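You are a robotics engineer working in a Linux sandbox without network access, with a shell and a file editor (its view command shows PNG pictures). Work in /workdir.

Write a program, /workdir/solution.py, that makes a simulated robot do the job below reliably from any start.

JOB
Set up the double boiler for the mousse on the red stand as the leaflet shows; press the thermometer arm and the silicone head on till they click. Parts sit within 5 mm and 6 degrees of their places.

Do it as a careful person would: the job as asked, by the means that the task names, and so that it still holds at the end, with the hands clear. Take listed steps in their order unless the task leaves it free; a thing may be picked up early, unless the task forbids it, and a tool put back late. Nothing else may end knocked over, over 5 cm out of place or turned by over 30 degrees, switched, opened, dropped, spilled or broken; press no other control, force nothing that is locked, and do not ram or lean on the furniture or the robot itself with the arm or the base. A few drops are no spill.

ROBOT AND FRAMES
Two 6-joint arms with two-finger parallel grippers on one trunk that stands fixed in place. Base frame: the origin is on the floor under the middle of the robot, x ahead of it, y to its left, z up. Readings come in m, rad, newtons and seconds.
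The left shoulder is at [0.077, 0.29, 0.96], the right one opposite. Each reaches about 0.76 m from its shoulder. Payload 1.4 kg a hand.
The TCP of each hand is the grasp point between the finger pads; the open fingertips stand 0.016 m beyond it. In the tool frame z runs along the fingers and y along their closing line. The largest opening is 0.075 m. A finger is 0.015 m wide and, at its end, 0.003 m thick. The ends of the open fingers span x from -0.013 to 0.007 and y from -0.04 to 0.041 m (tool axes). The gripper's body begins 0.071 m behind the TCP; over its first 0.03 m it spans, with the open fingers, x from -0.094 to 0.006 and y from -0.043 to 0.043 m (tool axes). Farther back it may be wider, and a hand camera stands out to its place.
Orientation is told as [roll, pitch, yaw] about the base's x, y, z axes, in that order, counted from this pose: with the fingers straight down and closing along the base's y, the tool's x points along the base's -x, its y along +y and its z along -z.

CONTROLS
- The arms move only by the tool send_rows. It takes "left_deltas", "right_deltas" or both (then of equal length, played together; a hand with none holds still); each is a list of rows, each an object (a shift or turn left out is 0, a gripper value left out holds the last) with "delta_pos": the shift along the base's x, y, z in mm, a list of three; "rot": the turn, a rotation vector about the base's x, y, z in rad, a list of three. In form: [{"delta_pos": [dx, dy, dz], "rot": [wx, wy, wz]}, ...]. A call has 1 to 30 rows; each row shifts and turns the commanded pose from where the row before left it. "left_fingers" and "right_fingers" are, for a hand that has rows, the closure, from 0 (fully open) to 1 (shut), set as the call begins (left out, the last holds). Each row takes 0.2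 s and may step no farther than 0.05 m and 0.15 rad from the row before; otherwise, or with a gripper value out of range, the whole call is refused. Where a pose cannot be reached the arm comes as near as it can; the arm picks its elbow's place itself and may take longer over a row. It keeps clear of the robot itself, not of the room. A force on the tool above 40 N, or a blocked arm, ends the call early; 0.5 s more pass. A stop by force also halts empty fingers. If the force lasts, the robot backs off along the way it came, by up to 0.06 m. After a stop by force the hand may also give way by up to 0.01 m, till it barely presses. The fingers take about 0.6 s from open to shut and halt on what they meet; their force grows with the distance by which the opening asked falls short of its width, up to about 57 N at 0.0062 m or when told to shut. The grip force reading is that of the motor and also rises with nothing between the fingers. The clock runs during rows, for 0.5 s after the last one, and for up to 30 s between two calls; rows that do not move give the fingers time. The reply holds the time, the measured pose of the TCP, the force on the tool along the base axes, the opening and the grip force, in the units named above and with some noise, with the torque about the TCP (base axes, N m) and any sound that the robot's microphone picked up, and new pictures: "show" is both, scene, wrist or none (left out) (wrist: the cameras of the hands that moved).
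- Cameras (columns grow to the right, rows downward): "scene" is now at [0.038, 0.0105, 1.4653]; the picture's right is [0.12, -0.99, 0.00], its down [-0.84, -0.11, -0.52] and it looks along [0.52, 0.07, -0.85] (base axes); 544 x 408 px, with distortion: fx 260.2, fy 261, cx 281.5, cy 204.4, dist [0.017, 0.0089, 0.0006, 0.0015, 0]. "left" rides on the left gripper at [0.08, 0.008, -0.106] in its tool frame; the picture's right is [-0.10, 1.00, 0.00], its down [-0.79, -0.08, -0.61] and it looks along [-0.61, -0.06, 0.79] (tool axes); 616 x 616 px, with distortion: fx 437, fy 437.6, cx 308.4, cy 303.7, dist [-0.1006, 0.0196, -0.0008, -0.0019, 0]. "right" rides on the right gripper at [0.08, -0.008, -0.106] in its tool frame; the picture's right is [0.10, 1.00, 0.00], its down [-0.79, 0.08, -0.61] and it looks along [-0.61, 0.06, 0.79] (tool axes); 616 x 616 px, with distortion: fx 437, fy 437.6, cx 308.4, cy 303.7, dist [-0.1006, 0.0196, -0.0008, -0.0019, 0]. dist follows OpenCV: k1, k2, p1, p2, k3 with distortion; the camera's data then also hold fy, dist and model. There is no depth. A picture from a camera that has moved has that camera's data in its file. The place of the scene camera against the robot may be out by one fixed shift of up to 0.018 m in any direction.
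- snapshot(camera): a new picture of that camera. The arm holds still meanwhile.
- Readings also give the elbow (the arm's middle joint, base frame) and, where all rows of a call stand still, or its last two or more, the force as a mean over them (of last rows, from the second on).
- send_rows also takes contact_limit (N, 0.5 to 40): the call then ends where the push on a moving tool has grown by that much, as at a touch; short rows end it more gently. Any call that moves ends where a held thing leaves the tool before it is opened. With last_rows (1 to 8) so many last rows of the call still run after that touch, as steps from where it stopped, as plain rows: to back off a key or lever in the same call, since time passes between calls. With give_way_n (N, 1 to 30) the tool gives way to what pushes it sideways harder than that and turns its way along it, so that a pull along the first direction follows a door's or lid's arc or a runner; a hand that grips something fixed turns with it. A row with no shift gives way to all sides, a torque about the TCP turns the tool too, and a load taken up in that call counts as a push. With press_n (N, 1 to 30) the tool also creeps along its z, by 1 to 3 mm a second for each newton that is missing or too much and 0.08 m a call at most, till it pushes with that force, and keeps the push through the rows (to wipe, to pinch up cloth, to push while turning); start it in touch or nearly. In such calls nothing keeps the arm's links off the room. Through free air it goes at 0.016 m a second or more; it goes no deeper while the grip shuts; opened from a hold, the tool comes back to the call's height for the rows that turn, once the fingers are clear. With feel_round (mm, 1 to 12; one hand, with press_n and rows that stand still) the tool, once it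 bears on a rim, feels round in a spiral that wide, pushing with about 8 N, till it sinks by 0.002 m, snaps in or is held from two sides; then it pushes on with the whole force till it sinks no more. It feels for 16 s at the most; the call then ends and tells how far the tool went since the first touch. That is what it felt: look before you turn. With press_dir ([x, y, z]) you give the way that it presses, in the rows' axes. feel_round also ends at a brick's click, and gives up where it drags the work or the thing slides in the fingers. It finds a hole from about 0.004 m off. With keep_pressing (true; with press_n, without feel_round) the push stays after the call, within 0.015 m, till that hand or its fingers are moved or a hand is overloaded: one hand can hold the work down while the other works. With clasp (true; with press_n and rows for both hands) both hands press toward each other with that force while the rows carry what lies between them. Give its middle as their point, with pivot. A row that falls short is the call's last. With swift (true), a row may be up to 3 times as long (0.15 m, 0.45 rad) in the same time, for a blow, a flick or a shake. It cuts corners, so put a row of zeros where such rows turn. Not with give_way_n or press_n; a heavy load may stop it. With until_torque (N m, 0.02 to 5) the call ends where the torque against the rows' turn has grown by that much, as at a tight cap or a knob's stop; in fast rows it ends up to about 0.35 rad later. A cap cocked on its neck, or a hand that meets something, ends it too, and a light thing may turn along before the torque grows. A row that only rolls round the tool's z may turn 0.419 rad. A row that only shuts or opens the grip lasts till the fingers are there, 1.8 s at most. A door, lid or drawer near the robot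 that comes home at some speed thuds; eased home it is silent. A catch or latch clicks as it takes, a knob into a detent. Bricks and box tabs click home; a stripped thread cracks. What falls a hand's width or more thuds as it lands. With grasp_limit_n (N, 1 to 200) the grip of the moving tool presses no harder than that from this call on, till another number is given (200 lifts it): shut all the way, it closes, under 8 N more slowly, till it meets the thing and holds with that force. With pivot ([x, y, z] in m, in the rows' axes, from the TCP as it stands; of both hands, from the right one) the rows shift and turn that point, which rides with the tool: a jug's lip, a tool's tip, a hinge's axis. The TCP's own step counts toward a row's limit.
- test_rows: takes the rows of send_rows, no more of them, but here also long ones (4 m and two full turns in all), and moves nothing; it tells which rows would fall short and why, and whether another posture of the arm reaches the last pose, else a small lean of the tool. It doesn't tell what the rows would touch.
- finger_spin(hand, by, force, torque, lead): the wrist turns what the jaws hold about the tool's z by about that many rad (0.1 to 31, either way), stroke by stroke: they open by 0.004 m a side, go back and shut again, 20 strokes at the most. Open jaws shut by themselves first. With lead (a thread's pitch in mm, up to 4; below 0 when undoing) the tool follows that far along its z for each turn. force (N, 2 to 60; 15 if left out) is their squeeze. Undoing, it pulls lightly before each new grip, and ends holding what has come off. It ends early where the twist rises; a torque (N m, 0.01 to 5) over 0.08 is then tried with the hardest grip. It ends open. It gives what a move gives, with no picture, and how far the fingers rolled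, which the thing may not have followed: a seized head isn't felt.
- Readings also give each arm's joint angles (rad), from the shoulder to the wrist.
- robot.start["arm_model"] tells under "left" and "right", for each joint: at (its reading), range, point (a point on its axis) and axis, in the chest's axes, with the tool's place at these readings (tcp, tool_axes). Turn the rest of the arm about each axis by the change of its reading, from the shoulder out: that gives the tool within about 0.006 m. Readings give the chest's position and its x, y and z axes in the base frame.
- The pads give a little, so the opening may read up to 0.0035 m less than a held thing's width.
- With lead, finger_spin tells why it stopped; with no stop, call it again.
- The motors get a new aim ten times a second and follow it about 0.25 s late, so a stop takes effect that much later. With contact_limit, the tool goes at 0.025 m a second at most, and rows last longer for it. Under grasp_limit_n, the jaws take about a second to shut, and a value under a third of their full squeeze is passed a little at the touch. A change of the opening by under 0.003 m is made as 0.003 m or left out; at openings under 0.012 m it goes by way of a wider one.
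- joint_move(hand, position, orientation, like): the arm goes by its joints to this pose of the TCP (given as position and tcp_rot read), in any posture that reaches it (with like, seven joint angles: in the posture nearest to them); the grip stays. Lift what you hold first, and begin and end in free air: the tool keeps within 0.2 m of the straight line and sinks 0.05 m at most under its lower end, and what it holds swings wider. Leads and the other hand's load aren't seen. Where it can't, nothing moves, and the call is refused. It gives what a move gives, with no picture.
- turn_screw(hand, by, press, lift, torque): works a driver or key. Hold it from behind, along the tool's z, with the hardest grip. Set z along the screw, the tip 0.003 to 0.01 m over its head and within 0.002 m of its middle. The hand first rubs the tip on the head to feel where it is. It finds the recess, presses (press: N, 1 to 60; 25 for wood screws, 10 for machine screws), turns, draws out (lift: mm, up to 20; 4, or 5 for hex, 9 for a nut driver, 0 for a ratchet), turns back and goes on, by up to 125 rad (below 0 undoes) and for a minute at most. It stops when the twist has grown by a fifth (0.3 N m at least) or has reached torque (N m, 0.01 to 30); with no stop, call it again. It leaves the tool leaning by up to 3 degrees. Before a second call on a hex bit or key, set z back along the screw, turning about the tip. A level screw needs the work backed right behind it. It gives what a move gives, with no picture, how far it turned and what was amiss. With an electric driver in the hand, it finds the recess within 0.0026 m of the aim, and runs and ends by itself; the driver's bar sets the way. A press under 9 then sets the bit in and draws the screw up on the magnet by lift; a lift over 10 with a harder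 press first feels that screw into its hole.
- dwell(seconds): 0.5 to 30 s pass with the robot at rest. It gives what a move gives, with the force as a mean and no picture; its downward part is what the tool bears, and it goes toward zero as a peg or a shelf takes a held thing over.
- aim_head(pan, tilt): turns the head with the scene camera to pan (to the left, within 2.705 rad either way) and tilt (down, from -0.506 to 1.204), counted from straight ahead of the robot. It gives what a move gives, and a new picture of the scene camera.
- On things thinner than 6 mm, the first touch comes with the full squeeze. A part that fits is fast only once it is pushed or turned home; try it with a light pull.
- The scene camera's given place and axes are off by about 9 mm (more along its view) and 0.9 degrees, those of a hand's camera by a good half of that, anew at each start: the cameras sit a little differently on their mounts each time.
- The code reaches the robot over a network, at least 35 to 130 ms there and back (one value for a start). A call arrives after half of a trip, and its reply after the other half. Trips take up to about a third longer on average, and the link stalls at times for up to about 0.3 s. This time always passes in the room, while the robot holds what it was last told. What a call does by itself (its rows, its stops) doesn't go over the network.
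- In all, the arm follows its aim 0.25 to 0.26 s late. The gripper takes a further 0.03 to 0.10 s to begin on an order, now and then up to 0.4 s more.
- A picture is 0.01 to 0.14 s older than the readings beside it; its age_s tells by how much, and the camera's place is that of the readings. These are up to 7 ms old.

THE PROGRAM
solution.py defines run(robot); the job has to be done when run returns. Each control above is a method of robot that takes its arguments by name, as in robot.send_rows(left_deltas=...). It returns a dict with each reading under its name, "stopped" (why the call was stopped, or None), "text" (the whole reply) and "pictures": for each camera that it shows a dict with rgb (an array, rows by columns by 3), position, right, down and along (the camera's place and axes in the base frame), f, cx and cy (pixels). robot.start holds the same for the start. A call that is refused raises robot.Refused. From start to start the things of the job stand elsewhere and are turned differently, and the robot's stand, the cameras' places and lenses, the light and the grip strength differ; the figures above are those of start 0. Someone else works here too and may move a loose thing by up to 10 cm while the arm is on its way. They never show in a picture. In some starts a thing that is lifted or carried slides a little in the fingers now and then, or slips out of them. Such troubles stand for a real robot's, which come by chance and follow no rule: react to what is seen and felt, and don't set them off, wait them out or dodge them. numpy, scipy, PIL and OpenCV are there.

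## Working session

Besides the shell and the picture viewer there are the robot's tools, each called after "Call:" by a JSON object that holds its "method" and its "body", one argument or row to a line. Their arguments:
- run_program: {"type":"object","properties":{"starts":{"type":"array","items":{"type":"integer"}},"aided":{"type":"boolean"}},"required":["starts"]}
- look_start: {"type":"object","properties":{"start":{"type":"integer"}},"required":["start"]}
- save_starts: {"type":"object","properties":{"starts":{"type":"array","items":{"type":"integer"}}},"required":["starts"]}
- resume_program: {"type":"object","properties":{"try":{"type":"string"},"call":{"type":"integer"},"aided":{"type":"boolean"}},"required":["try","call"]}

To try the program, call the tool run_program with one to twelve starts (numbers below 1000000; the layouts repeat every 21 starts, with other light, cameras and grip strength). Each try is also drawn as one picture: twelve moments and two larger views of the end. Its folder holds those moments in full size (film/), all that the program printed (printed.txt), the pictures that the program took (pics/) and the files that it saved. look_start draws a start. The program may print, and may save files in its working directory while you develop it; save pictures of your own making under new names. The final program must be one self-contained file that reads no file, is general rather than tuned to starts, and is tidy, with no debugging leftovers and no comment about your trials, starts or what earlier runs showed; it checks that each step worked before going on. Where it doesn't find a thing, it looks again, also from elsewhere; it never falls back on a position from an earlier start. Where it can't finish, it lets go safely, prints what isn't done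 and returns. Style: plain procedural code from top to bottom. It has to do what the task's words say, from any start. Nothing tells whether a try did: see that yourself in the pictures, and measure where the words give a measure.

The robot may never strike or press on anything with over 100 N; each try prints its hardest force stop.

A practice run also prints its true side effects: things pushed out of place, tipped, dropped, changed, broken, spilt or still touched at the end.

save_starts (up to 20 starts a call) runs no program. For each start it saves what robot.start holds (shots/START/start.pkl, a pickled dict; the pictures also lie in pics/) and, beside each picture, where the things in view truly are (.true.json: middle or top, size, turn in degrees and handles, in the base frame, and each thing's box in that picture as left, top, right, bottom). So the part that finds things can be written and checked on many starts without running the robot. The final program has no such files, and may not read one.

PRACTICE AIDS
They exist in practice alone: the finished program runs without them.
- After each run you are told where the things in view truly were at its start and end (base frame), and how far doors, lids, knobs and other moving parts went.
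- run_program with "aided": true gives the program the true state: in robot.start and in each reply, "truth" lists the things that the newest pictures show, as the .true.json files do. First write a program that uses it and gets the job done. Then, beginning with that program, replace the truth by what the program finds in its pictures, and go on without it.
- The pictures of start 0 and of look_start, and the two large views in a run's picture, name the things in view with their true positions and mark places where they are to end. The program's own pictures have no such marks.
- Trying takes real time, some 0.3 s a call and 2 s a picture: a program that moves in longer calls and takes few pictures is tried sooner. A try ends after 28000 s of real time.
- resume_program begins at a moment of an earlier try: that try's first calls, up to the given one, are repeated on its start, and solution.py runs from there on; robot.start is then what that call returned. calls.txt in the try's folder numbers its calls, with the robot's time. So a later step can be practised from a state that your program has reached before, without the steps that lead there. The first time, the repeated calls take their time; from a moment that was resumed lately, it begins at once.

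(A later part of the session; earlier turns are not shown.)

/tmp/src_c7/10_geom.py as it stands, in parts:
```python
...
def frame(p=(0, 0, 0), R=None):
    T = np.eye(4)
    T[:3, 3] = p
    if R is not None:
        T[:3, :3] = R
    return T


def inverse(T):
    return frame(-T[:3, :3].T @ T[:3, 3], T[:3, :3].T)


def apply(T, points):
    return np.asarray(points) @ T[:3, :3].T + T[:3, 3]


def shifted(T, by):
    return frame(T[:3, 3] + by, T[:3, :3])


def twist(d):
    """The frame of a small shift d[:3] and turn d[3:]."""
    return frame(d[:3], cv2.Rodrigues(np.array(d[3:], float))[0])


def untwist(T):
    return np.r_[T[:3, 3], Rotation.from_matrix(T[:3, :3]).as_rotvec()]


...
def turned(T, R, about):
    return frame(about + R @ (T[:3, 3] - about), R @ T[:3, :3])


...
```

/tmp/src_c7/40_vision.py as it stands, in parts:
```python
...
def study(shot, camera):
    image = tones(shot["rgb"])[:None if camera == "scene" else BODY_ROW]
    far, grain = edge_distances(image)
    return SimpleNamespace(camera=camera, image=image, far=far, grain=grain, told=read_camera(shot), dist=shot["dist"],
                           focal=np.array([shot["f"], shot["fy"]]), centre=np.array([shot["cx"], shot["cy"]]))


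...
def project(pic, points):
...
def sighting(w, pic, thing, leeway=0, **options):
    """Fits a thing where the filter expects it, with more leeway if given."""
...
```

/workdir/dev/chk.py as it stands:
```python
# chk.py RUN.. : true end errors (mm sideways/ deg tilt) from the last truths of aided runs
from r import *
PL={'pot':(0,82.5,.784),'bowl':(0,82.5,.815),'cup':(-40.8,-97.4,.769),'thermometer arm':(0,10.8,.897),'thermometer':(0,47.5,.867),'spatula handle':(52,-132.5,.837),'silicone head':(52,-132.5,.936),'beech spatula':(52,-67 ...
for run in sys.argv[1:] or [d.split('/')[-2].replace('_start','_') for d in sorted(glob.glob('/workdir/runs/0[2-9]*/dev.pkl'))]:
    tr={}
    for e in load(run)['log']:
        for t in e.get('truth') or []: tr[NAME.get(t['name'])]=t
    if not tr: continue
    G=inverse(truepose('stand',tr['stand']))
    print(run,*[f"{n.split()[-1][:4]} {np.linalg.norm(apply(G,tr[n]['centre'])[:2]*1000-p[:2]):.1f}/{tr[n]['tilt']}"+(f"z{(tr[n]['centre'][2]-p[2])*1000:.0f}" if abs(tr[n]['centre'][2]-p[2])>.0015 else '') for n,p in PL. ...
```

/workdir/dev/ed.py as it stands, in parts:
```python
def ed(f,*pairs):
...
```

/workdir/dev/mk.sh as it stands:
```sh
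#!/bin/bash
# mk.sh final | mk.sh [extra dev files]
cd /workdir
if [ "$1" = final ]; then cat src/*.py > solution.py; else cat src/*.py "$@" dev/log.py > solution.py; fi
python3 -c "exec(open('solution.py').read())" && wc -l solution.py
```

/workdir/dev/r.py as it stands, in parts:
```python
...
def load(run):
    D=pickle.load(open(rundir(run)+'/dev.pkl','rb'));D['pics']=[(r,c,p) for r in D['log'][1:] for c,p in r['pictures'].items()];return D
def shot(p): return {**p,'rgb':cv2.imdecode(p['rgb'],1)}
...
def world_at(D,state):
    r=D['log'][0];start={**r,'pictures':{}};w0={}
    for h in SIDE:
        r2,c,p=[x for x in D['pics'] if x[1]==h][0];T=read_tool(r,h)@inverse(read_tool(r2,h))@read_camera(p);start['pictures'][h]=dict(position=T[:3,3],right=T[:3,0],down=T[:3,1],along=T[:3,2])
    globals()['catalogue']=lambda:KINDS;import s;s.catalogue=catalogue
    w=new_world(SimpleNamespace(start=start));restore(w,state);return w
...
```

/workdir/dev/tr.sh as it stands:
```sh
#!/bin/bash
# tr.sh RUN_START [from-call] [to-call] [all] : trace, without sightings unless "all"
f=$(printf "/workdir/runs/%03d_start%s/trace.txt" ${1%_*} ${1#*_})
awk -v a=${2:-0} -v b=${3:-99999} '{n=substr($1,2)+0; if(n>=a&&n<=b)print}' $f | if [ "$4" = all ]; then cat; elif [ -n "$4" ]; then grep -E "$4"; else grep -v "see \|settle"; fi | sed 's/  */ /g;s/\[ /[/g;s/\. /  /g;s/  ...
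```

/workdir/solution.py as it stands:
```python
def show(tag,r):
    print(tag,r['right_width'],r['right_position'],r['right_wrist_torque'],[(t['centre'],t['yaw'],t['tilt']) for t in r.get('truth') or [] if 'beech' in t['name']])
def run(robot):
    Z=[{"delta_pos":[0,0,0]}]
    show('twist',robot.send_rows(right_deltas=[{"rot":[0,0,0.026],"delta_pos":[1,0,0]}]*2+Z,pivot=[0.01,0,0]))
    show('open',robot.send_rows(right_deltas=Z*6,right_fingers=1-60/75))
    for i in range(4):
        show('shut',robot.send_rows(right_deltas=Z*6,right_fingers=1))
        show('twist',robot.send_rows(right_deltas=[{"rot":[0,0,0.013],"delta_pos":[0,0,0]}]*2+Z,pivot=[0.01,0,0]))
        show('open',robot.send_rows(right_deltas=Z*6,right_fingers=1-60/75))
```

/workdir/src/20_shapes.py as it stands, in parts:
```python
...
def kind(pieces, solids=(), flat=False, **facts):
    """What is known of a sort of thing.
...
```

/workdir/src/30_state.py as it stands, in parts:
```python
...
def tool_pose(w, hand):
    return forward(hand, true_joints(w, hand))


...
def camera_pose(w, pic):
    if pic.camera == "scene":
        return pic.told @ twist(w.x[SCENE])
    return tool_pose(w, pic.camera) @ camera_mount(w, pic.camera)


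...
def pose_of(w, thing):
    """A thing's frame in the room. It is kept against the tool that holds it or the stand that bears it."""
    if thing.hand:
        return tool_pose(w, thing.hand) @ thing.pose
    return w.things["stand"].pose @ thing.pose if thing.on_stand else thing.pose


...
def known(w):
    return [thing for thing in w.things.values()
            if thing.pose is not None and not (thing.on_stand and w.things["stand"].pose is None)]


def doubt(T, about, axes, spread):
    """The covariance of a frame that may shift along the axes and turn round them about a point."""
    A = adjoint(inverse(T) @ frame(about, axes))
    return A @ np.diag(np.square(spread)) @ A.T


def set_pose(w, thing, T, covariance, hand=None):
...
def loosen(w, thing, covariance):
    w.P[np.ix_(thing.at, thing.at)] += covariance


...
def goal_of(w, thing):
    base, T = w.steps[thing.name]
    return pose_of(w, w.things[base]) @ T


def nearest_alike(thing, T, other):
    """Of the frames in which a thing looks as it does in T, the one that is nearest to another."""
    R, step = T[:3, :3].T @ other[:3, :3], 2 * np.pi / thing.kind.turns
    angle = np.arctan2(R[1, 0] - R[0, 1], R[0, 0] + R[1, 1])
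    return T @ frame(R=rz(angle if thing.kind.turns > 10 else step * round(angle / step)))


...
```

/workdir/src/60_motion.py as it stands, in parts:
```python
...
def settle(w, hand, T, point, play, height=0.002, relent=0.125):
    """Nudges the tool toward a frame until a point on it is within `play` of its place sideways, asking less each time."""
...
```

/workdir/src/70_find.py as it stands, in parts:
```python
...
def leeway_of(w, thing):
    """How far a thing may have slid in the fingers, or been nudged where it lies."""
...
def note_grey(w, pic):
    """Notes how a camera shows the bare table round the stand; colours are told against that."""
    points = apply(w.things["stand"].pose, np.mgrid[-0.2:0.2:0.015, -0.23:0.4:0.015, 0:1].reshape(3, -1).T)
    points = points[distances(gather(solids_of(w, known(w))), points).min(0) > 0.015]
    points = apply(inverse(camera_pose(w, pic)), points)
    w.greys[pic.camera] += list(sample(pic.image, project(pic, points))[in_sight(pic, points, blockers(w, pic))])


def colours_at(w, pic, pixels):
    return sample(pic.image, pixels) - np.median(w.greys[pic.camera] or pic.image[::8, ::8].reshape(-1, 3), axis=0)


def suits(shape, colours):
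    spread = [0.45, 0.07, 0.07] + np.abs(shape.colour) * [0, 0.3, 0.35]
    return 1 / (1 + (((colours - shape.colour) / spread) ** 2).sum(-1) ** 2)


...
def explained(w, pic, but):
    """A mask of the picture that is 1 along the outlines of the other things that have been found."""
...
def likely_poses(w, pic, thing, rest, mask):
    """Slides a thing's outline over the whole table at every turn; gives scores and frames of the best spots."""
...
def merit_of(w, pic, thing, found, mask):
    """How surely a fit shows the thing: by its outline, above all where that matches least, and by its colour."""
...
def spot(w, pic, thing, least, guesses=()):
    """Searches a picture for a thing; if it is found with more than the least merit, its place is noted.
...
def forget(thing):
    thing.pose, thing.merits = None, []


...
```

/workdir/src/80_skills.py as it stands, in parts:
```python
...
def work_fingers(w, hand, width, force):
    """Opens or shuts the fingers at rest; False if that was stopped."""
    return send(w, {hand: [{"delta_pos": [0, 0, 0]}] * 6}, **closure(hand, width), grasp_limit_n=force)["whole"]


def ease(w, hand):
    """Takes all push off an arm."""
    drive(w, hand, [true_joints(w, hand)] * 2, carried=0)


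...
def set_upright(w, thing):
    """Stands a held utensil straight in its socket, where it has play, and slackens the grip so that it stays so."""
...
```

View /workdir/dev/v.jpg

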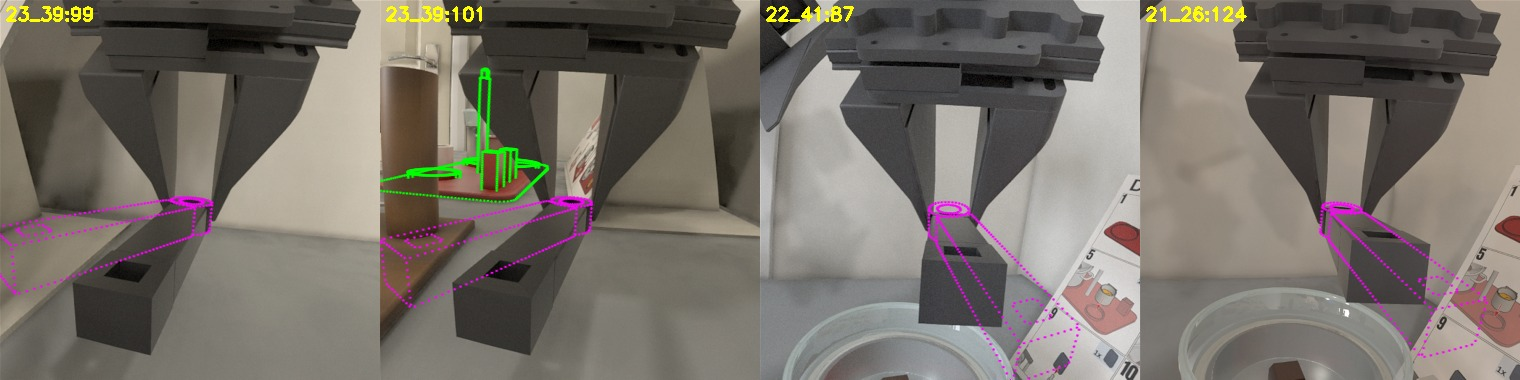

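```bash
cd /workdir/dev && python3 - <<'E'
from ed import ed
ed('40','''def observe(w, pic, thing, leeway=None''','''def seek_held(w, pic, thing, leeway):
    """Searches a hand's picture for what it holds, in case that has slid or swung far in the fingers. True if so."""
    before, fits = thing.pose, []
    for slip in w.rng.normal(0, [0.015, 0.002, 0.008, 0.15, 0.15, 0.15], (70, 6)):
        thing.pose = frame(FINGERTIP) @ twist(slip) @ frame(-FINGERTIP) @ before
        for least in (0.4, 0.55, 0.68):
            found = sighting(w, pic, thing, leeway, tries=1)
            if not found or found.match < least:
                break
            thing.pose = thing.pose @ twist(found.change)
        else:
            fits.append((found.match + found.weakest, thing.pose))
    merit, pose = max(fits, key=lambda pair: pair[0], default=(0, None))
    thing.pose = pose if merit > 1.3 else before
    loosen(w, thing, leeway * (merit > 1.3))
    return merit > 1.3


def observe(w, pic, thing, leeway=None''',
'''    if found.match < thing.kind.match or found.surprise > 35:
''','''    if found.match < thing.kind.match or found.surprise > 35:
        if leeway is not None and thing.hand == pic.camera and seek_held(w, pic, thing, leeway):
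            return observe(w, pic, thing, **options)
''')
ed('80',('def set_upright','def lay_down'),'''def set_upright(w, thing):
    """Stands a held utensil straight in its socket, turned a little so that it has less play to lean in."""
    hand = thing.hand
    ease(w, hand)
    pose, point = pose_of(w, thing), apply(thing.pose, w.arms[hand].grip.centre)
    socket = nearest_alike(thing, goal_of(w, w.things["spatula handle"] if thing.kind.clicks else thing), pose)
    T, turn = tool_pose(w, hand), untwist(inverse(socket) @ pose)[5]
    T = shifted(T, -socket[:3, :2] @ apply(inverse(socket) @ T, point)[:2])
    settle(w, hand, turned(T, rz(np.copysign(0.042, turn) - turn), apply(T, point)), point, 0.0012, 0.003, relent=0.25)
    work_fingers(w, hand, 0, 1)


''')
E
grep -n -A14 "^def set_upright" ../src/80_skills.py | tail -6; cat s.py | head -30; cat > q4.py <<'E'
from r import *
import time
np.set_printoptions(precision=1,suppress=True)
for a in sys.argv[1:]:
    run,i=a.split(':');D=load(run);i=int(i);r,c,p=D['pics'][i]
    for seed in range(3):
        w=world_at(D,r['state']);w.rng=np.random.default_rng(seed);t=w.arms[c].held;pic=study(shot(p),c);b=t.pose;t0=time.time()
        s=observe(w,pic,t,leeway_of(w,t),least=.2);f=sighting(w,pic,t,tries=0,least=.2)
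        print(a,t.name,round(s,2),round(f.match,2),round(f.weakest,2),untwist(frame(-FINGERTIP)@t.pose@inverse(b)@frame(FINGERTIP))*[1e3,1e3,1e3,57,57,57],round(time.time()-t0,1))
E
python3 q4.py 26_62:145 26_62:147 23_39:99 22_41:87 21_26:124 21_27:92
```

```text
173-    work_fingers(w, hand, 0, 1)
174-
175-
176-def lay_down(w, thing, place):
177-    hand = thing.hand
178-    arm = w.arms[hand]
import glob,sys,pickle,time
sys.path.insert(0,'/workdir/dev')
for _f in sorted(glob.glob('/workdir/src/*.py')): exec(compile(open(_f).read(),_f,'exec'))
from tab import truth
from mont import pics,grid
np.set_printoptions(precision=2,suppress=True,linewidth=200)
NAME={'pot stand':'stand','small steel pot':'pot','small glass bowl':'bowl','yolk cup':'cup','chocolate chunk':'chunk','thermometer arm':'thermometer arm','dial thermometer':'thermometer','spatula handle':'spatula handle','silicone head':'silicone head','beech spatula':'beech spatula','utensil rest':'rest','chocolate platter':'platter','double boiler leaflet':'leaflet'}
def truepose(k,t):
    y=np.radians(t['yaw']);R=rz(y+np.pi/2);mid=np.array([0,0,t['size'][2]/2])
    if k in('spatula handle','silicone head','beech spatula'): R=R@ry(np.radians(t['tilt']))
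    if k=='thermometer arm': mid[1]=.0385
    if k=='thermometer': R=rz(y)@ry(np.radians(t['tilt']))
    return frame(t['centre']-R@mid,R)
def true_world(s):
    w=new_world(SimpleNamespace(start=pickle.load(open(f'/workdir/shots/{s}/start.pkl','rb'))));n=0
    for t in truth(s):
        k=NAME.get(t['name'])
        if k=='chunk': n+=1;k=f'chunk {n}'
        if k: w.things[k].pose=truepose(k,t)
    if w.things['leaflet'].pose is None: w.things['leaflet'].pose=shifted(w.things['stand'].pose,[.245,0,0])
    w.clutter=0;P=np.vstack([apply(t.pose,t.kind.points) for t in known(w)]);w.left_limit=max(.42,P[:,1].max()+.02);w.table=ConvexHull(P[:,:2]).equations
    for t in known(w): t.first=t.pose
    for h in SIDE: w.arms[h].q=parked(h)
    return w
26_62:145 beech spatula 0.53 0.98 0.96 [-32.4  -1.9   7.3   1.7   1.6   7.3] 2.3
26_62:145 beech spatula 0.53 0.99 0.99 [-33.1  -1.9   7.8   1.5   1.9   7.2] 2.1
26_62:145 beech spatula 0.53 0.99 0.99 [-33.1  -1.9   7.8   1.5   1.9   7.2] 2.2
26_62:147 beech spatula 0.53 0.97 0.92 [-32.5  -1.7   7.4   1.8   1.2   7.2] 2.0
26_62:147 beech spatula 0.53 0.97 0.92 [-32.5  -1.7   7.4   1.8   1.2   7.2] 2.1
26_62:147 beech spatula 0.53 0.97 0.92 [-32.5  -1.7   7.4   1.8   1.2   7.2] 2.1
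23_39:99 thermometer arm 0.94 0.8 0.74 [ -0.3   1.3  -2.1 -11.9   0.4 -14. ] 2.9
23_39:99 thermometer arm 0.95 0.8 0.74 [ -0.2   1.3  -2.1 -11.9   0.4 -14. ] 3.1
23_39:99 thermometer arm 0.94 0.8 0.74 [ -0.3   1.3  -2.1 -11.9   0.4 -14. ] 3.0
22_41:87 thermometer arm 0.95 0.84 0.74 [ 2.1 -2.4 -0.9 14.8 10.  12.6] 2.4
22_41:87 thermometer arm 0.95 0.83 0.74 [ 2.1 -2.4 -0.9 14.8 10.  12.6] 2.4
22_41:87 thermometer arm 0.94 0.87 0.81 [ 1.7 -3.4 -1.1 15.4  9.6 12.9] 2.5
21_26:124 thermometer arm 0.95 0.84 0.75 [ 1.5 -0.6  0.8 12.3  8.9 10.4] 3.0
21_26:124 thermometer arm 0.95 0.83 0.74 [ 1.5 -0.6  0.8 12.3  8.9 10.4] 3.0
21_26:124 thermometer arm 0.95 0.83 0.75 [ 1.5 -0.6  0.8 12.3  8.9 10.4] 3.3Traceback (most recent call last):
  File "/workdir/dev/q4.py", line 9, in <module>
    print(a,t.name,round(s,2),round(f.match,2),round(f.weakest,2),untwist(frame(-FINGERTIP)@t.pose@inverse(b)@frame(FINGERTIP))*[1e3,1e3,1e3,57,57,57],round(time.time()-t0,1))
                                    ^^^^^^^
AttributeError: 'NoneType' object has no attribute 'match'
```

```bash
cd /workdir && dev/mk.sh && rm -rf /tmp/src_c8 && cp -r src /tmp/src_c8
```

```text
2214 solution.py
```

Call:
{"method": "run_program", "body": {
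  "starts": [61,75,69,63,83,58,44,45],
  "aided": true
}}

```text
start 61: the program ran to its end; ended at 843 s after 393 calls; force stops 0; side effects: none; picture: runs/034_start61/film.png
truly, at the start (base frame, m): pot stand middle [0.525, 0.042, 0.821], turned -89.0 degrees; small steel pot middle [0.401, 0.389, 0.776], turned -135.0 degrees; small glass bowl middle [0.666, 0.364, 0.773], turned -87.0 degrees; chocolate chunk middle [0.389, -0.113, 0.748], turned -178.0 degrees; chocolate chunk middle [0.336, -0.13, 0.748], turned -166.0 degrees; chocolate chunk middle [0.319, 0.147, 0.748], turned -149.0 degrees; yolk cup middle [0.377, 0.223, 0.761], turned 122.0 degrees; beech spatula middle [0.473, -0.338, 0.763], turned -90.0 degrees; spatula handle middle [0.477, -0.278, 0.764], turned -90.0 degrees; dial thermometer middle [0.591, -0.202, 0.808], turned -90.0 degrees; silicone head middle [0.411, -0.207, 0.765], turned -90.0 degrees; thermometer arm middle [0.503, -0.407, 0.747], turned -166.0 degrees; chocolate platter middle [0.38, 0.07, 0.744], turned -90.0 degrees; utensil rest middle [0.483, -0.27, 0.793], turned -90.0 degrees
truly, at the end (base frame, m): pot stand middle [0.525, 0.042, 0.821], turned -89.0 degrees; small steel pot middle [0.525, 0.126, 0.784], turned 90.0 degrees; small glass bowl middle [0.525, 0.125, 0.815], turned -99.0 degrees; chocolate chunk middle [0.526, 0.147, 0.795], turned 180.0 degrees; chocolate chunk middle [0.506, 0.112, 0.795], turned -60.0 degrees; chocolate chunk middle [0.544, 0.115, 0.795], turned -120.0 degrees; yolk cup middle [0.485, -0.056, 0.769], turned 90.0 degrees; beech spatula middle [0.578, -0.025, 0.863], turned -87.0 degrees; spatula handle middle [0.579, -0.09, 0.837], turned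 -91.0 degrees; dial thermometer middle [0.525, 0.091, 0.867], turned -70.0 degrees; silicone head middle [0.579, -0.09, 0.936], turned -91.0 degrees; thermometer arm middle [0.525, 0.053, 0.897], turned -90.0 degrees; door lever middle [0.189, 0.572, 1.021], turned to -0.0 degrees (shut 0.0, open 40.0); utensil rest middle [0.483, -0.27, 0.793], turned -90.0 degrees; chocolate platter middle [0.38, 0.07, 0.744], turned -90.0 degrees
truly, parts that move: door lever turns from 0 (shut) to 40 (open) degrees: -0 at the start, -0 to -0 on the way, -0 at the end
The double boiler is set up.

start 75: the program ran to its end; ended at 1154 s after 569 calls; force stops 0; side effects: none; picture: runs/034_start75/film.png
truly, at the start (base frame, m): pot stand middle [0.587, -0.017, 0.821], turned -93.0 degrees; small steel pot middle [0.455, 0.322, 0.776], turned -88.0 degrees; small glass bowl middle [0.634, 0.326, 0.773], turned -94.0 degrees; chocolate chunk middle [0.368, 0.1, 0.748], turned -164.0 degrees; chocolate chunk middle [0.464, 0.188, 0.748], turned 5.0 degrees; chocolate chunk middle [0.37, -0.003, 0.748], turned -6.0 degrees; yolk cup middle [0.445, 0.121, 0.761], turned -103.0 degrees; beech spatula middle [0.55, -0.433, 0.763], turned -93.0 degrees; spatula handle middle [0.558, -0.373, 0.764], turned -93.0 degrees; dial thermometer middle [0.69, -0.344, 0.755], turned 132.0 degrees; silicone head middle [0.496, -0.298, 0.765], turned -93.0 degrees; thermometer arm middle [0.422, -0.163, 0.752], turned 105.0 degrees; chocolate platter middle [0.423, -0.05, 0.744], turned -90.0 degrees; door lever middle [0.239, 0.472, 1.021], turned to -0.0 degrees (shut 0.0, open 40.0); utensil rest middle [0.564, -0.365, 0.793], turned -93.0 degrees
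truly, at the end (base frame, m): pot stand middle [0.587, -0.017, 0.821], turned -93.0 degrees; small steel pot middle [0.592, 0.068, 0.784], turned 89.0 degrees; small glass bowl middle [0.591, 0.067, 0.815], turned -131.0 degrees; chocolate chunk middle [0.592, 0.09, 0.795], turned 177.0 degrees; chocolate chunk middle [0.61, 0.054, 0.795], turned 57.0 degrees; chocolate chunk middle [0.572, 0.053, 0.795], turned 24.0 degrees; yolk cup middle [0.542, -0.112, 0.769], turned -128.0 degrees; beech spatula middle [0.636, -0.086, 0.863], turned -93.0 degrees; spatula handle middle [0.633, -0.152, 0.837], turned -89.0 degrees; dial thermometer middle [0.591, 0.031, 0.867], turned 121.0 degrees; silicone head middle [0.633, -0.152, 0.936], turned -90.0 degrees; thermometer arm middle [0.588, -0.006, 0.897], turned -93.0 degrees; door lever middle [0.239, 0.472, 1.021], turned to -0.0 degrees (shut 0.0, open 40.0); utensil rest middle [0.564, -0.365, 0.793], turned -93.0 degrees; chocolate platter middle [0.423, -0.05, 0.744], turned -90.0 degrees; door middle [-0.05, 0.472, 0.999], turned to 0.0 degrees (shut 0.0, open 100.0)
truly, parts that move: door lever turns from 0 (shut) to 40 (open) degrees: -0 at the start, -0 to -0 on the way, -0 at the end; door turns from 0 (shut) to 100 (open) degrees: 0 at the start, 0 to 0 on the way, 0 at the end
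the place of the chunk 3 is out of reach in this grip
the thermometer lies differently
the beech spatula slipped out of the fingers
The double boiler is set up.

start 69: the program ran to its end; ended at 1002 s after 469 calls; force stops 0; side effects: none; picture: runs/034_start69/film.png
truly, at the start (base frame, m): pot stand middle [0.603, 0.102, 0.821], turned -92.0 degrees; small steel pot middle [0.44, 0.44, 0.776], turned 33.0 degrees; chocolate chunk middle [0.471, 0.248, 0.748], turned 3.0 degrees; chocolate chunk middle [0.388, -0.028, 0.748], turned -142.0 degrees; chocolate chunk middle [0.407, 0.142, 0.756], turned 172.0 degrees; yolk cup middle [0.405, 0.28, 0.761], turned -171.0 degrees; beech spatula middle [0.508, -0.284, 0.763], turned -90.0 degrees; spatula handle middle [0.512, -0.227, 0.764], turned -92.0 degrees; dial thermometer middle [0.531, -0.198, 0.808], turned 10.0 degrees; silicone head middle [0.446, -0.153, 0.765], turned -90.0 degrees; thermometer arm middle [0.741, -0.298, 0.747], turned -150.0 degrees; chocolate platter middle [0.431, 0.108, 0.744], turned -80.0 degrees; utensil rest middle [0.518, -0.216, 0.793], turned -90.0 degrees
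truly, at the end (base frame, m): pot stand middle [0.603, 0.102, 0.821], turned -92.0 degrees; small steel pot middle [0.606, 0.185, 0.784], turned -92.0 degrees; small glass bowl middle [0.607, 0.185, 0.815], turned -8.0 degrees; chocolate chunk middle [0.624, 0.172, 0.795], turned -34.0 degrees; chocolate chunk middle [0.608, 0.208, 0.795], turned -92.0 degrees; chocolate chunk middle [0.588, 0.174, 0.795], turned -62.0 degrees; yolk cup middle [0.56, 0.007, 0.769], turned -131.0 degrees; beech spatula middle [0.654, 0.033, 0.863], turned -89.0 degrees; spatula handle middle [0.652, -0.032, 0.837], turned -91.0 degrees; dial thermometer middle [0.604, 0.15, 0.867], turned -109.0 degrees; silicone head middle [0.652, -0.032, 0.936], turned -89.0 degrees; thermometer arm middle [0.603, 0.113, 0.897], turned -91.0 degrees; door lever middle [0.239, 0.622, 1.021], turned to -0.0 degrees (shut 0.0, open 40.0); utensil rest middle [0.518, -0.217, 0.793], turned -90.0 degrees; chocolate platter middle [0.431, 0.108, 0.744], turned -80.0 degrees
truly, parts that move: door lever turns from 0 (shut) to 40 (open) degrees: -0 at the start, -0 to -0 on the way, -0 at the end
the cup is not where it was
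the thermometer lies differently
The double boiler is set up.

start 63: the program ran to its end; ended at 72 s after 12 calls; force stops 0; side effects: none; picture: runs/034_start63/film.png
truly, at the start (base frame, m): pot stand middle [0.584, 0.036, 0.821], turned -89.0 degrees; small steel pot middle [0.444, 0.349, 0.776], turned 135.0 degrees; small glass bowl middle [0.71, 0.372, 0.773], turned -86.0 degrees; chocolate chunk middle [0.367, -0.037, 0.748], turned -179.0 degrees; chocolate chunk middle [0.378, 0.022, 0.752], turned 34.0 degrees; chocolate chunk middle [0.422, -0.107, 0.752], turned -161.0 degrees; yolk cup middle [0.424, 0.135, 0.761], turned -91.0 degrees; beech spatula middle [0.545, -0.397, 0.763], turned -94.0 degrees; spatula handle middle [0.553, -0.337, 0.764], turned -94.0 degrees; dial thermometer middle [0.603, -0.191, 0.758], turned -176.0 degrees; silicone head middle [0.492, -0.262, 0.765], turned -94.0 degrees; thermometer arm middle [0.413, -0.154, 0.747], turned -180.0 degrees; chocolate platter middle [0.423, 0.0, 0.744], turned -90.0 degrees
truly, at the end (base frame, m): pot stand middle [0.584, 0.036, 0.821], turned -89.0 degrees; small steel pot middle [0.444, 0.349, 0.776], turned 135.0 degrees; small glass bowl middle [0.71, 0.372, 0.773], turned -86.0 degrees; chocolate chunk middle [0.367, -0.037, 0.748], turned -179.0 degrees; chocolate chunk middle [0.378, 0.022, 0.752], turned 34.0 degrees; chocolate chunk middle [0.422, -0.107, 0.752], turned -161.0 degrees; yolk cup middle [0.424, 0.135, 0.761], turned -91.0 degrees; beech spatula middle [0.545, -0.397, 0.763], turned -94.0 degrees; spatula handle middle [0.553, -0.337, 0.764], turned -94.0 degrees; dial thermometer middle [0.603, -0.191, 0.758], turned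 -176.0 degrees; silicone head middle [0.492, -0.262, 0.765], turned -94.0 degrees; thermometer arm middle [0.413, -0.154, 0.747], turned -180.0 degrees; door lever middle [0.239, 0.522, 1.021], turned to -0.0 degrees (shut 0.0, open 40.0); utensil rest middle [0.56, -0.329, 0.793], turned -94.0 degrees; chocolate platter middle [0.423, 0.0, 0.744], turned -90.0 degrees
truly, parts that move: door lever turns from 0 (shut) to 40 (open) degrees: -0 at the start, -0 to -0 on the way, -0 at the end
the stand or the leaflet is not to be seen
Not done: pot, bowl, chunk 1, chunk 2, chunk 3, cup, thermometer arm, thermometer, spatula handle, silicone head, beech spatula

start 83: the program ran to its end; ended at 891 s after 405 calls; force stops 0; side effects: none; picture: runs/034_start83/film.png
truly, at the start (base frame, m): pot stand middle [0.521, 0.091, 0.821], turned -89.0 degrees; small steel pot middle [0.401, 0.394, 0.776], turned -99.0 degrees; small glass bowl middle [0.669, 0.401, 0.773], turned -12.0 degrees; chocolate chunk middle [0.383, -0.041, 0.754], turned -112.0 degrees; chocolate chunk middle [0.373, -0.095, 0.748], turned 168.0 degrees; chocolate chunk middle [0.314, -0.001, 0.748], turned 63.0 degrees; yolk cup middle [0.355, 0.199, 0.761], turned -154.0 degrees; beech spatula middle [0.506, -0.307, 0.763], turned -88.0 degrees; spatula handle middle [0.507, -0.247, 0.764], turned -88.0 degrees; dial thermometer middle [0.703, -0.338, 0.797], turned 153.0 degrees; silicone head middle [0.438, -0.179, 0.765], turned -88.0 degrees; thermometer arm middle [0.536, -0.175, 0.755], turned -178.0 degrees; chocolate platter middle [0.379, 0.057, 0.744], turned -92.0 degrees; utensil rest middle [0.513, -0.239, 0.793], turned -88.0 degrees
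truly, at the end (base frame, m): pot stand middle [0.521, 0.091, 0.821], turned -89.0 degrees; small steel pot middle [0.52, 0.175, 0.784], turned 91.0 degrees; small glass bowl middle [0.519, 0.175, 0.815], turned -14.0 degrees; chocolate chunk middle [0.501, 0.162, 0.795], turned -59.0 degrees; chocolate chunk middle [0.541, 0.162, 0.795], turned 151.0 degrees; chocolate chunk middle [0.52, 0.197, 0.795], turned -1.0 degrees; yolk cup middle [0.482, -0.006, 0.769], turned 169.0 degrees; beech spatula middle [0.574, 0.026, 0.863], turned -87.0 degrees; spatula handle middle [0.575, -0.041, 0.837], turned -88.0 degrees; dial thermometer middle [0.52, 0.139, 0.867], turned -61.0 degrees; silicone head middle [0.576, -0.041, 0.936], turned -86.0 degrees; thermometer arm middle [0.521, 0.102, 0.897], turned -89.0 degrees; door lever middle [0.189, 0.572, 1.021], turned to -0.0 degrees (shut 0.0, open 40.0); utensil rest middle [0.513, -0.239, 0.793], turned -88.0 degrees; chocolate platter middle [0.379, 0.057, 0.744], turned -92.0 degrees
truly, parts that move: door lever turns from 0 (shut) to 40 (open) degrees: -0 at the start, -0 to -0 on the way, -0 at the end
The double boiler is set up.

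start 58: the program ran to its end; ended at 1014 s after 459 calls; force stops 0; side effects: none; picture: runs/034_start58/film.png
truly, at the start (base frame, m): pot stand middle [0.423, 0.142, 0.821], turned -90.0 degrees; small steel pot middle [0.294, 0.532, 0.776], turned 50.0 degrees; small glass bowl middle [0.553, 0.46, 0.773], turned 94.0 degrees; chocolate chunk middle [0.543, 0.23, 0.748], turned 77.0 degrees; chocolate chunk middle [0.282, 0.169, 0.756], turned 178.0 degrees; chocolate chunk middle [0.234, 0.199, 0.756], turned 138.0 degrees; yolk cup middle [0.257, 0.287, 0.761], turned -96.0 degrees; beech spatula middle [0.401, -0.268, 0.763], turned -85.0 degrees; spatula handle middle [0.4, -0.208, 0.764], turned -85.0 degrees; silicone head middle [0.329, -0.142, 0.765], turned -85.0 degrees; thermometer arm middle [0.23, -0.135, 0.747], turned -89.0 degrees; chocolate platter middle [0.256, 0.144, 0.744], turned -85.0 degrees; utensil rest middle [0.405, -0.199, 0.793], turned -85.0 degrees; double boiler leaflet middle [0.677, 0.15, 0.873], turned -90.0 degrees; door lever middle [0.089, 0.672, 1.021], turned to -0.0 degrees (shut 0.0, open 40.0)
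truly, at the end (base frame, m): pot stand middle [0.423, 0.142, 0.821], turned -90.0 degrees; small steel pot middle [0.422, 0.225, 0.784], turned -91.0 degrees; small glass bowl middle [0.422, 0.225, 0.815], turned 9.0 degrees; chocolate chunk middle [0.444, 0.214, 0.795], turned 148.0 degrees; chocolate chunk middle [0.423, 0.247, 0.795], turned 180.0 degrees; chocolate chunk middle [0.405, 0.214, 0.795], turned -61.0 degrees; yolk cup middle [0.381, 0.045, 0.769], turned -89.0 degrees; beech spatula middle [0.475, 0.074, 0.863], turned -89.0 degrees; spatula handle middle [0.474, 0.009, 0.837], turned -90.0 degrees; dial thermometer middle [0.422, 0.19, 0.867], turned 53.0 degrees; silicone head middle [0.474, 0.009, 0.936], turned -92.0 degrees; thermometer arm middle [0.423, 0.153, 0.897], turned -90.0 degrees; utensil rest middle [0.405, -0.199, 0.793], turned -85.0 degrees; chocolate platter middle [0.26, 0.145, 0.744], turned -87.0 degrees; double boiler leaflet middle [0.677, 0.15, 0.873], turned -90.0 degrees
truly, parts that move: door lever turns from 0 (shut) to 40 (open) degrees: -0 at the start, -0 to -0 on the way, -0 at the end
The double boiler is set up.

start 44: the program ran to its end; ended at 925 s after 415 calls; force stops 0; side effects: none; picture: runs/034_start44/film.png
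truly, at the start (base frame, m): pot stand middle [0.472, -0.023, 0.821], turned -91.0 degrees; small steel pot middle [0.321, 0.339, 0.776], turned 77.0 degrees; small glass bowl middle [0.719, 0.347, 0.773], turned -140.0 degrees; chocolate chunk middle [0.32, -0.16, 0.748], turned -144.0 degrees; chocolate chunk middle [0.31, 0.037, 0.756], turned -100.0 degrees; chocolate chunk middle [0.289, -0.047, 0.753], turned 15.0 degrees; yolk cup middle [0.307, 0.159, 0.761], turned 128.0 degrees; beech spatula middle [0.417, -0.402, 0.763], turned -91.0 degrees; spatula handle middle [0.422, -0.342, 0.764], turned -91.0 degrees; dial thermometer middle [0.466, -0.252, 0.755], turned 140.0 degrees; silicone head middle [0.357, -0.27, 0.765], turned -91.0 degrees; thermometer arm middle [0.661, -0.327, 0.747], turned -137.0 degrees; utensil rest middle [0.428, -0.334, 0.793], turned -91.0 degrees; chocolate platter middle [0.321, -0.009, 0.744], turned -79.0 degrees; double boiler leaflet middle [0.733, -0.028, 0.873], turned -91.0 degrees; door lever middle [0.139, 0.522, 1.021], turned to -0.0 degrees (shut 0.0, open 40.0)
truly, at the end (base frame, m): pot stand middle [0.472, -0.023, 0.821], turned -91.0 degrees; small steel pot middle [0.471, 0.061, 0.784], turned -89.0 degrees; small glass bowl middle [0.471, 0.061, 0.815], turned 163.0 degrees; chocolate chunk middle [0.473, 0.083, 0.795], turned 179.0 degrees; chocolate chunk middle [0.494, 0.049, 0.795], turned -32.0 degrees; chocolate chunk middle [0.453, 0.049, 0.795], turned 120.0 degrees; yolk cup middle [0.429, -0.119, 0.769], turned 98.0 degrees; beech spatula middle [0.523, -0.09, 0.863], turned -92.0 degrees; spatula handle middle [0.522, -0.156, 0.837], turned -90.0 degrees; dial thermometer middle [0.473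, 0.025, 0.867], turned 168.0 degrees; silicone head middle [0.522, -0.156, 0.936], turned -88.0 degrees; thermometer arm middle [0.472, -0.011, 0.897], turned -91.0 degrees; door lever middle [0.139, 0.522, 1.021], turned to -0.0 degrees (shut 0.0, open 40.0); utensil rest middle [0.428, -0.334, 0.793], turned -91.0 degrees; chocolate platter middle [0.321, -0.009, 0.744], turned -79.0 degrees
truly, parts that move: door lever turns from 0 (shut) to 40 (open) degrees: -0 at the start, -0 to -0 on the way, -0 at the end
the bowl slipped out of the fingers
The double boiler is set up.

start 45: the program ran to its end; ended at 981 s after 436 calls; force stops 0; side effects: none; picture: runs/034_start45/film.png
truly, at the start (base frame, m): pot stand middle [0.523, 0.042, 0.821], turned -90.0 degrees; small steel pot middle [0.4, 0.393, 0.776], turned -95.0 degrees; small glass bowl middle [0.623, 0.362, 0.773], turned -90.0 degrees; chocolate chunk middle [0.398, -0.113, 0.748], turned -21.0 degrees; chocolate chunk middle [0.644, 0.126, 0.748], turned -89.0 degrees; chocolate chunk middle [0.332, 0.074, 0.753], turned 61.0 degrees; yolk cup middle [0.365, 0.211, 0.761], turned -98.0 degrees; beech spatula middle [0.506, -0.359, 0.763], turned -84.0 degrees; spatula handle middle [0.504, -0.299, 0.764], turned -84.0 degrees; dial thermometer middle [0.526, -0.239, 0.759], turned 77.0 degrees; silicone head middle [0.431, -0.235, 0.765], turned -84.0 degrees; thermometer arm middle [0.33, -0.239, 0.747], turned -88.0 degrees; chocolate platter middle [0.373, 0.05, 0.744], turned -90.0 degrees; utensil rest middle [0.509, -0.29, 0.793], turned -84.0 degrees
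truly, at the end (base frame, m): pot stand middle [0.523, 0.042, 0.821], turned -90.0 degrees; small steel pot middle [0.523, 0.126, 0.784], turned 90.0 degrees; small glass bowl middle [0.523, 0.124, 0.815], turned -99.0 degrees; chocolate chunk middle [0.523, 0.147, 0.795], turned -91.0 degrees; chocolate chunk middle [0.544, 0.111, 0.795], turned -122.0 degrees; chocolate chunk middle [0.505, 0.114, 0.795], turned -150.0 degrees; yolk cup middle [0.481, -0.055, 0.769], turned -136.0 degrees; beech spatula middle [0.575, -0.024, 0.863], turned -89.0 degrees; spatula handle middle [0.574, -0.089, 0.837], turned -91.0 degrees; dial thermometer middle [0.523, 0.09, 0.867], turned 159.0 degrees; silicone head middle [0.575, -0.089, 0.936], turned -88.0 degrees; thermometer arm middle [0.523, 0.053, 0.897], turned -90.0 degrees; door lever middle [0.189, 0.572, 1.021], turned to -0.0 degrees (shut 0.0, open 40.0); utensil rest middle [0.509, -0.29, 0.793], turned -84.0 degrees; chocolate platter middle [0.373, 0.05, 0.744], turned -90.0 degrees
truly, parts that move: door lever turns from 0 (shut) to 40 (open) degrees: -0 at the start, -0 to -0 on the way, -0 at the end
The double boiler is set up.
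```

```bash
cd /workdir/dev; python3 chk.py 34_61 34_75 34_69 34_83 34_58 34_44 34_45; ./tr.sh 34_63 0 99 "FOUND|SETB"; ./tr.sh 34_63 0 99 "see.*leaflet" | sort -k7 -r | head -5; python3 r.py 34_63 "[0,2,4,6]" 2 616
```

```text
34_61 pot 2.1/0 bowl 1.5/0 cup 0.9/0 arm 0.3/0 ther 1.7/0 hand 0.5/0 head 0.5/1 spat 0.5/0
34_75 pot 2.7/0 bowl 1.6/0 cup 0.9/0 arm 0.5/0 ther 1.6/0 hand 1.0/0 head 1.0/1 spat 1.3/0
34_69 pot 0.6/0 bowl 1.2/0 cup 1.5/0 arm 0.4/0 ther 0.8/0 hand 1.7/0 head 1.7/0 spat 1.4/0
34_83 pot 1.6/0 bowl 1.6/0 cup 1.1/0 arm 0.3/0 ther 0.5/0 hand 0.5/0 head 0.8/1 spat 1.6/0
34_58 pot 1.1/0 bowl 1.1/0 cup 1.3/0 arm 0.2/0 ther 1.1/0 hand 1.1/0 head 1.1/1 spat 0.5/0
34_44 pot 2.9/0 bowl 2.9/0 cup 0.8/0 arm 1.2/0 ther 0.5/0 hand 0.5/0 head 0.5/0 spat 1.4/0
34_45 pot 1.5/0 bowl 0.5/0 cup 1.3/0 arm 0.2/0 ther 0.5/0 hand 1.8/0 head 1.5/0 spat 1.5/0
[5 p0] FOUND stand scene 0 [590 33.3 821.5] [0.91] tilt 0
[5 p0] FOUND rest scene 0 [563.4 -330.8 793.5] [0.92] tilt 0
[5 p0] FOUND platter scene 0 [430.7 -1.4 744 ] [0.89] tilt 0
[7 p2] FOUND stand scene 2 [591.9 35.2 821.5] [0.88] tilt 0
[7 p2] FOUND rest scene 2 [565.2 -328.6 793.5] [0.91] tilt 0
[7 p2] FOUND platter scene 2 [432.3 0.9 744 ] [0.96] tilt 0
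[9 p4] FOUND stand scene 4 [588.9 34.6 821.5] [0.92] tilt 0
[9 p4] FOUND rest scene 4 [562.2 -330.9 793.5] [0.9] tilt 0
[9 p4] FOUND platter scene 4 [430.2 -1.5 744 ] [0.96] tilt 0
[11 p6] FOUND stand scene 6 [592.8 35.7 821.5] [0.93] tilt 0
[11 p6] FOUND rest scene 6 [565.8 -328.3 793.5] [0.93] tilt 0
[11 p6] FOUND platter scene 6 [433.4 1 744 ] [0.91] tilt 0
[12 p7] SETBACK the stand or the leaflet is not to be seen
```

View /workdir/dev/v.jpg

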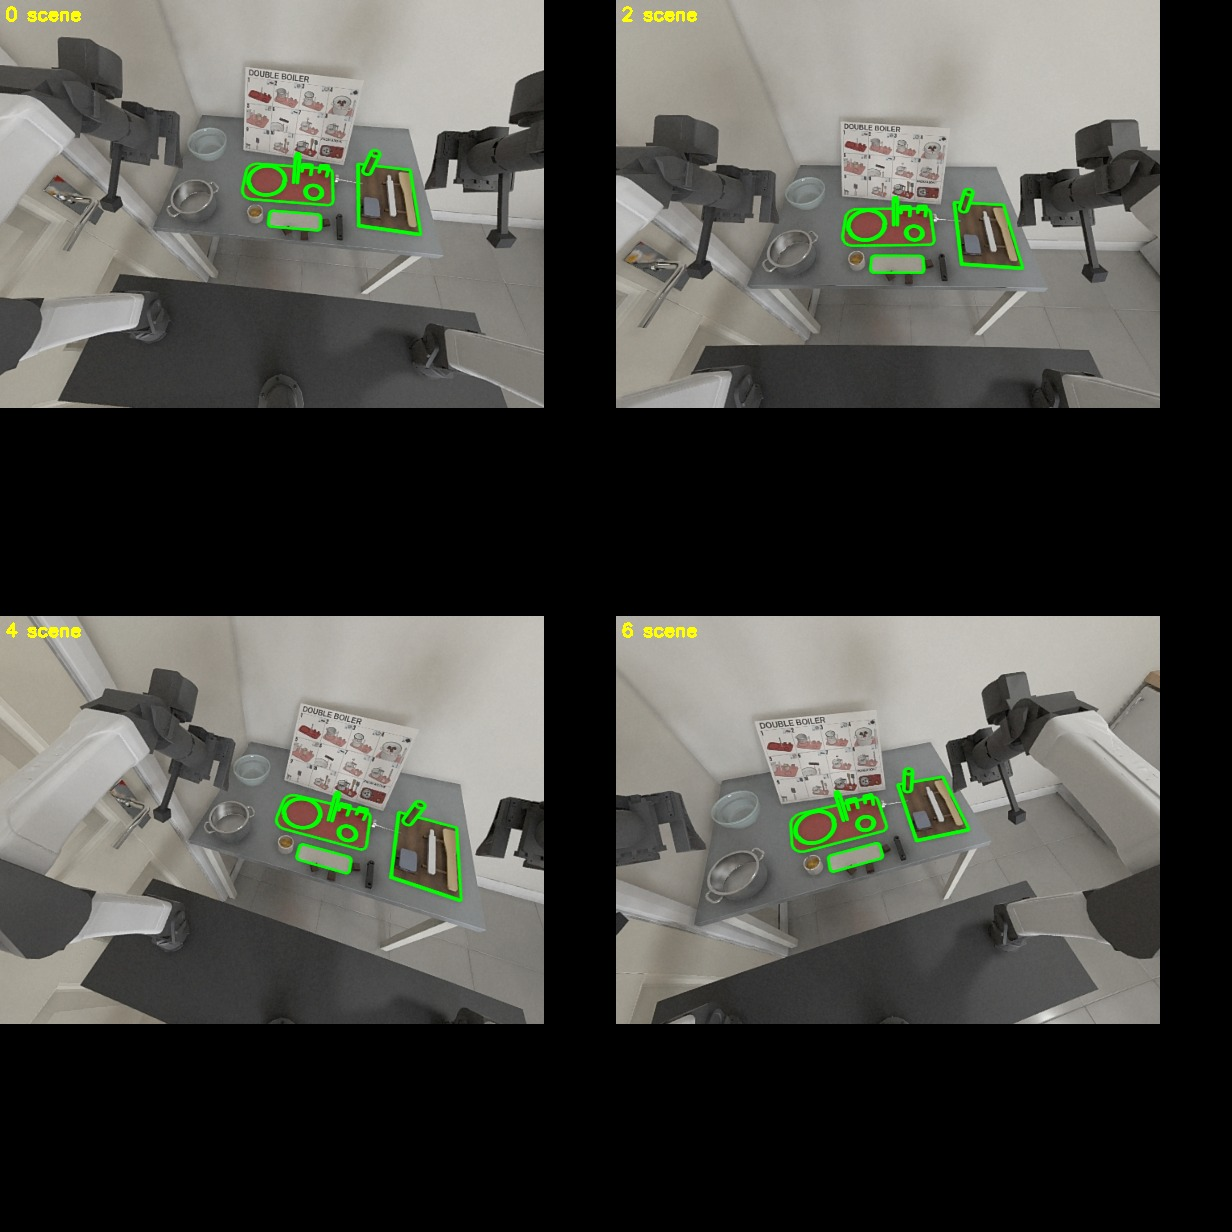

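```bash
cd /workdir/dev && cat > q5.py <<'E'
from r import *
D=load('34_63')
for i in (0,2):
    r,c,p=D['pics'][i];w=world_at(D,r['state']);pic=study(shot(p),c)
    for t in known(w): forget(t)
    w.greys['scene']=[]
    spot(w,pic,w.things['stand'],.5);note_grey(w,pic);print('grey',np.median(w.greys['scene'],0))
    t=w.things['leaflet'];print(likely_poses(w,pic,t,0,explained(w,pic,t)))
    T=shifted(w.things['stand'].pose,[.245,0,0]);set_pose(w,t,T,doubt(T,T[:3,3],np.eye(3),[.02,.02,.001,.005,.005,.05]))
    f=sighting(w,pic,t,tries=8);print(f.match,f.weakest,f.share,(camera_pose(w,pic)@f.T)[:3,3],merit_of(w,pic,t,f,explained(w,pic,t)))
    col=colours_at(w,pic,project(pic,apply(f.T,t.kind.core)));print(col.T,suits(t.kind,col))
    s=w.things['stand'];print('stand',np.median(colours_at(w,pic,project(pic,apply(inverse(camera_pose(w,pic))@s.pose,s.kind.core))),0))
E
python3 q5.py
```

```text
Traceback (most recent call last):
  File "/workdir/dev/q5.py", line 4, in <module>
    r,c,p=D['pics'][i];w=world_at(D,r['state']);pic=study(shot(p),c)
                         ~~~~~~~~^^^^^^^^^^^^^^
  File "/workdir/dev/r.py", line 21, in world_at
    r2,c,p=[x for x in D['pics'] if x[1]==h][0];T=read_tool(r,h)@inverse(read_tool(r2,h))@read_camera(p);start['pictures'][h]=dict(position=T[:3,3],right=T[:3,0],down=T[:3,1],along=T[:3,2])
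           ~~~~~~~~~~~~~~~~~~~~~~~~~~~~~~~~~^^^
IndexError: list index out of range
```

```bash
cd /workdir/dev && sed -i "s/w=world_at(D,r\['state'\])/w=world_at(load('34_61'),r['state'])/" q5.py && python3 q5.py
```

```text
grey [ 4.61 -0.   -0.01]
[]
0.999128407448456 0.9936052030978155 0.9931797514398303 [0.82 0.02 0.74] 0.9443604191312266
[[-0.29  0.22  0.16  0.16  0.2   0.13  0.05 -0.31 -0.28  0.23  0.2   0.08  0.23  0.08  0.15 -0.35 -0.47 -0.41 -0.39 -0.44]
 [ 0.71  0.35  0.36  0.36  0.28  0.29  0.25  0.59  0.67  0.36  0.35  0.33  0.31  0.32  0.22  0.59  0.61  0.54  0.54  0.56]
 [-0.29 -0.17 -0.18 -0.18 -0.15 -0.16 -0.13 -0.26 -0.28 -0.17 -0.17 -0.16 -0.14 -0.15 -0.11 -0.27 -0.26 -0.23 -0.23 -0.24]] [0.22 0.48 0.63 0.65 0.3  0.43 0.29 0.69 0.33 0.48 0.53 0.63 0.31 0.58 0.16 0.61 0.43 0.77 0.81 0.68]
stand [-0.25  0.63 -0.3 ]
grey [ 4.6  -0.   -0.01]
[]
0.9996579422803664 0.9943787587825533 0.9932003626473256 [0.82 0.02 0.74] 0.9341169240408373
[[-0.3   0.24  0.17  0.17  0.21  0.15  0.07 -0.31 -0.27  0.24  0.23  0.09  0.23  0.09  0.15 -0.32 -0.44 -0.41 -0.42 -0.43]
 [ 0.68  0.34  0.36  0.35  0.27  0.28  0.26  0.57  0.68  0.34  0.31  0.32  0.28  0.3   0.22  0.56  0.56  0.56  0.55  0.54]
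 [-0.27 -0.16 -0.17 -0.17 -0.15 -0.14 -0.14 -0.26 -0.29 -0.16 -0.15 -0.16 -0.14 -0.14 -0.1  -0.26 -0.25 -0.24 -0.25 -0.25]] [0.32 0.41 0.61 0.56 0.28 0.33 0.33 0.77 0.29 0.41 0.35 0.57 0.25 0.46 0.16 0.8  0.64 0.71 0.72 0.72]
stand [-0.24  0.64 -0.3 ]
```

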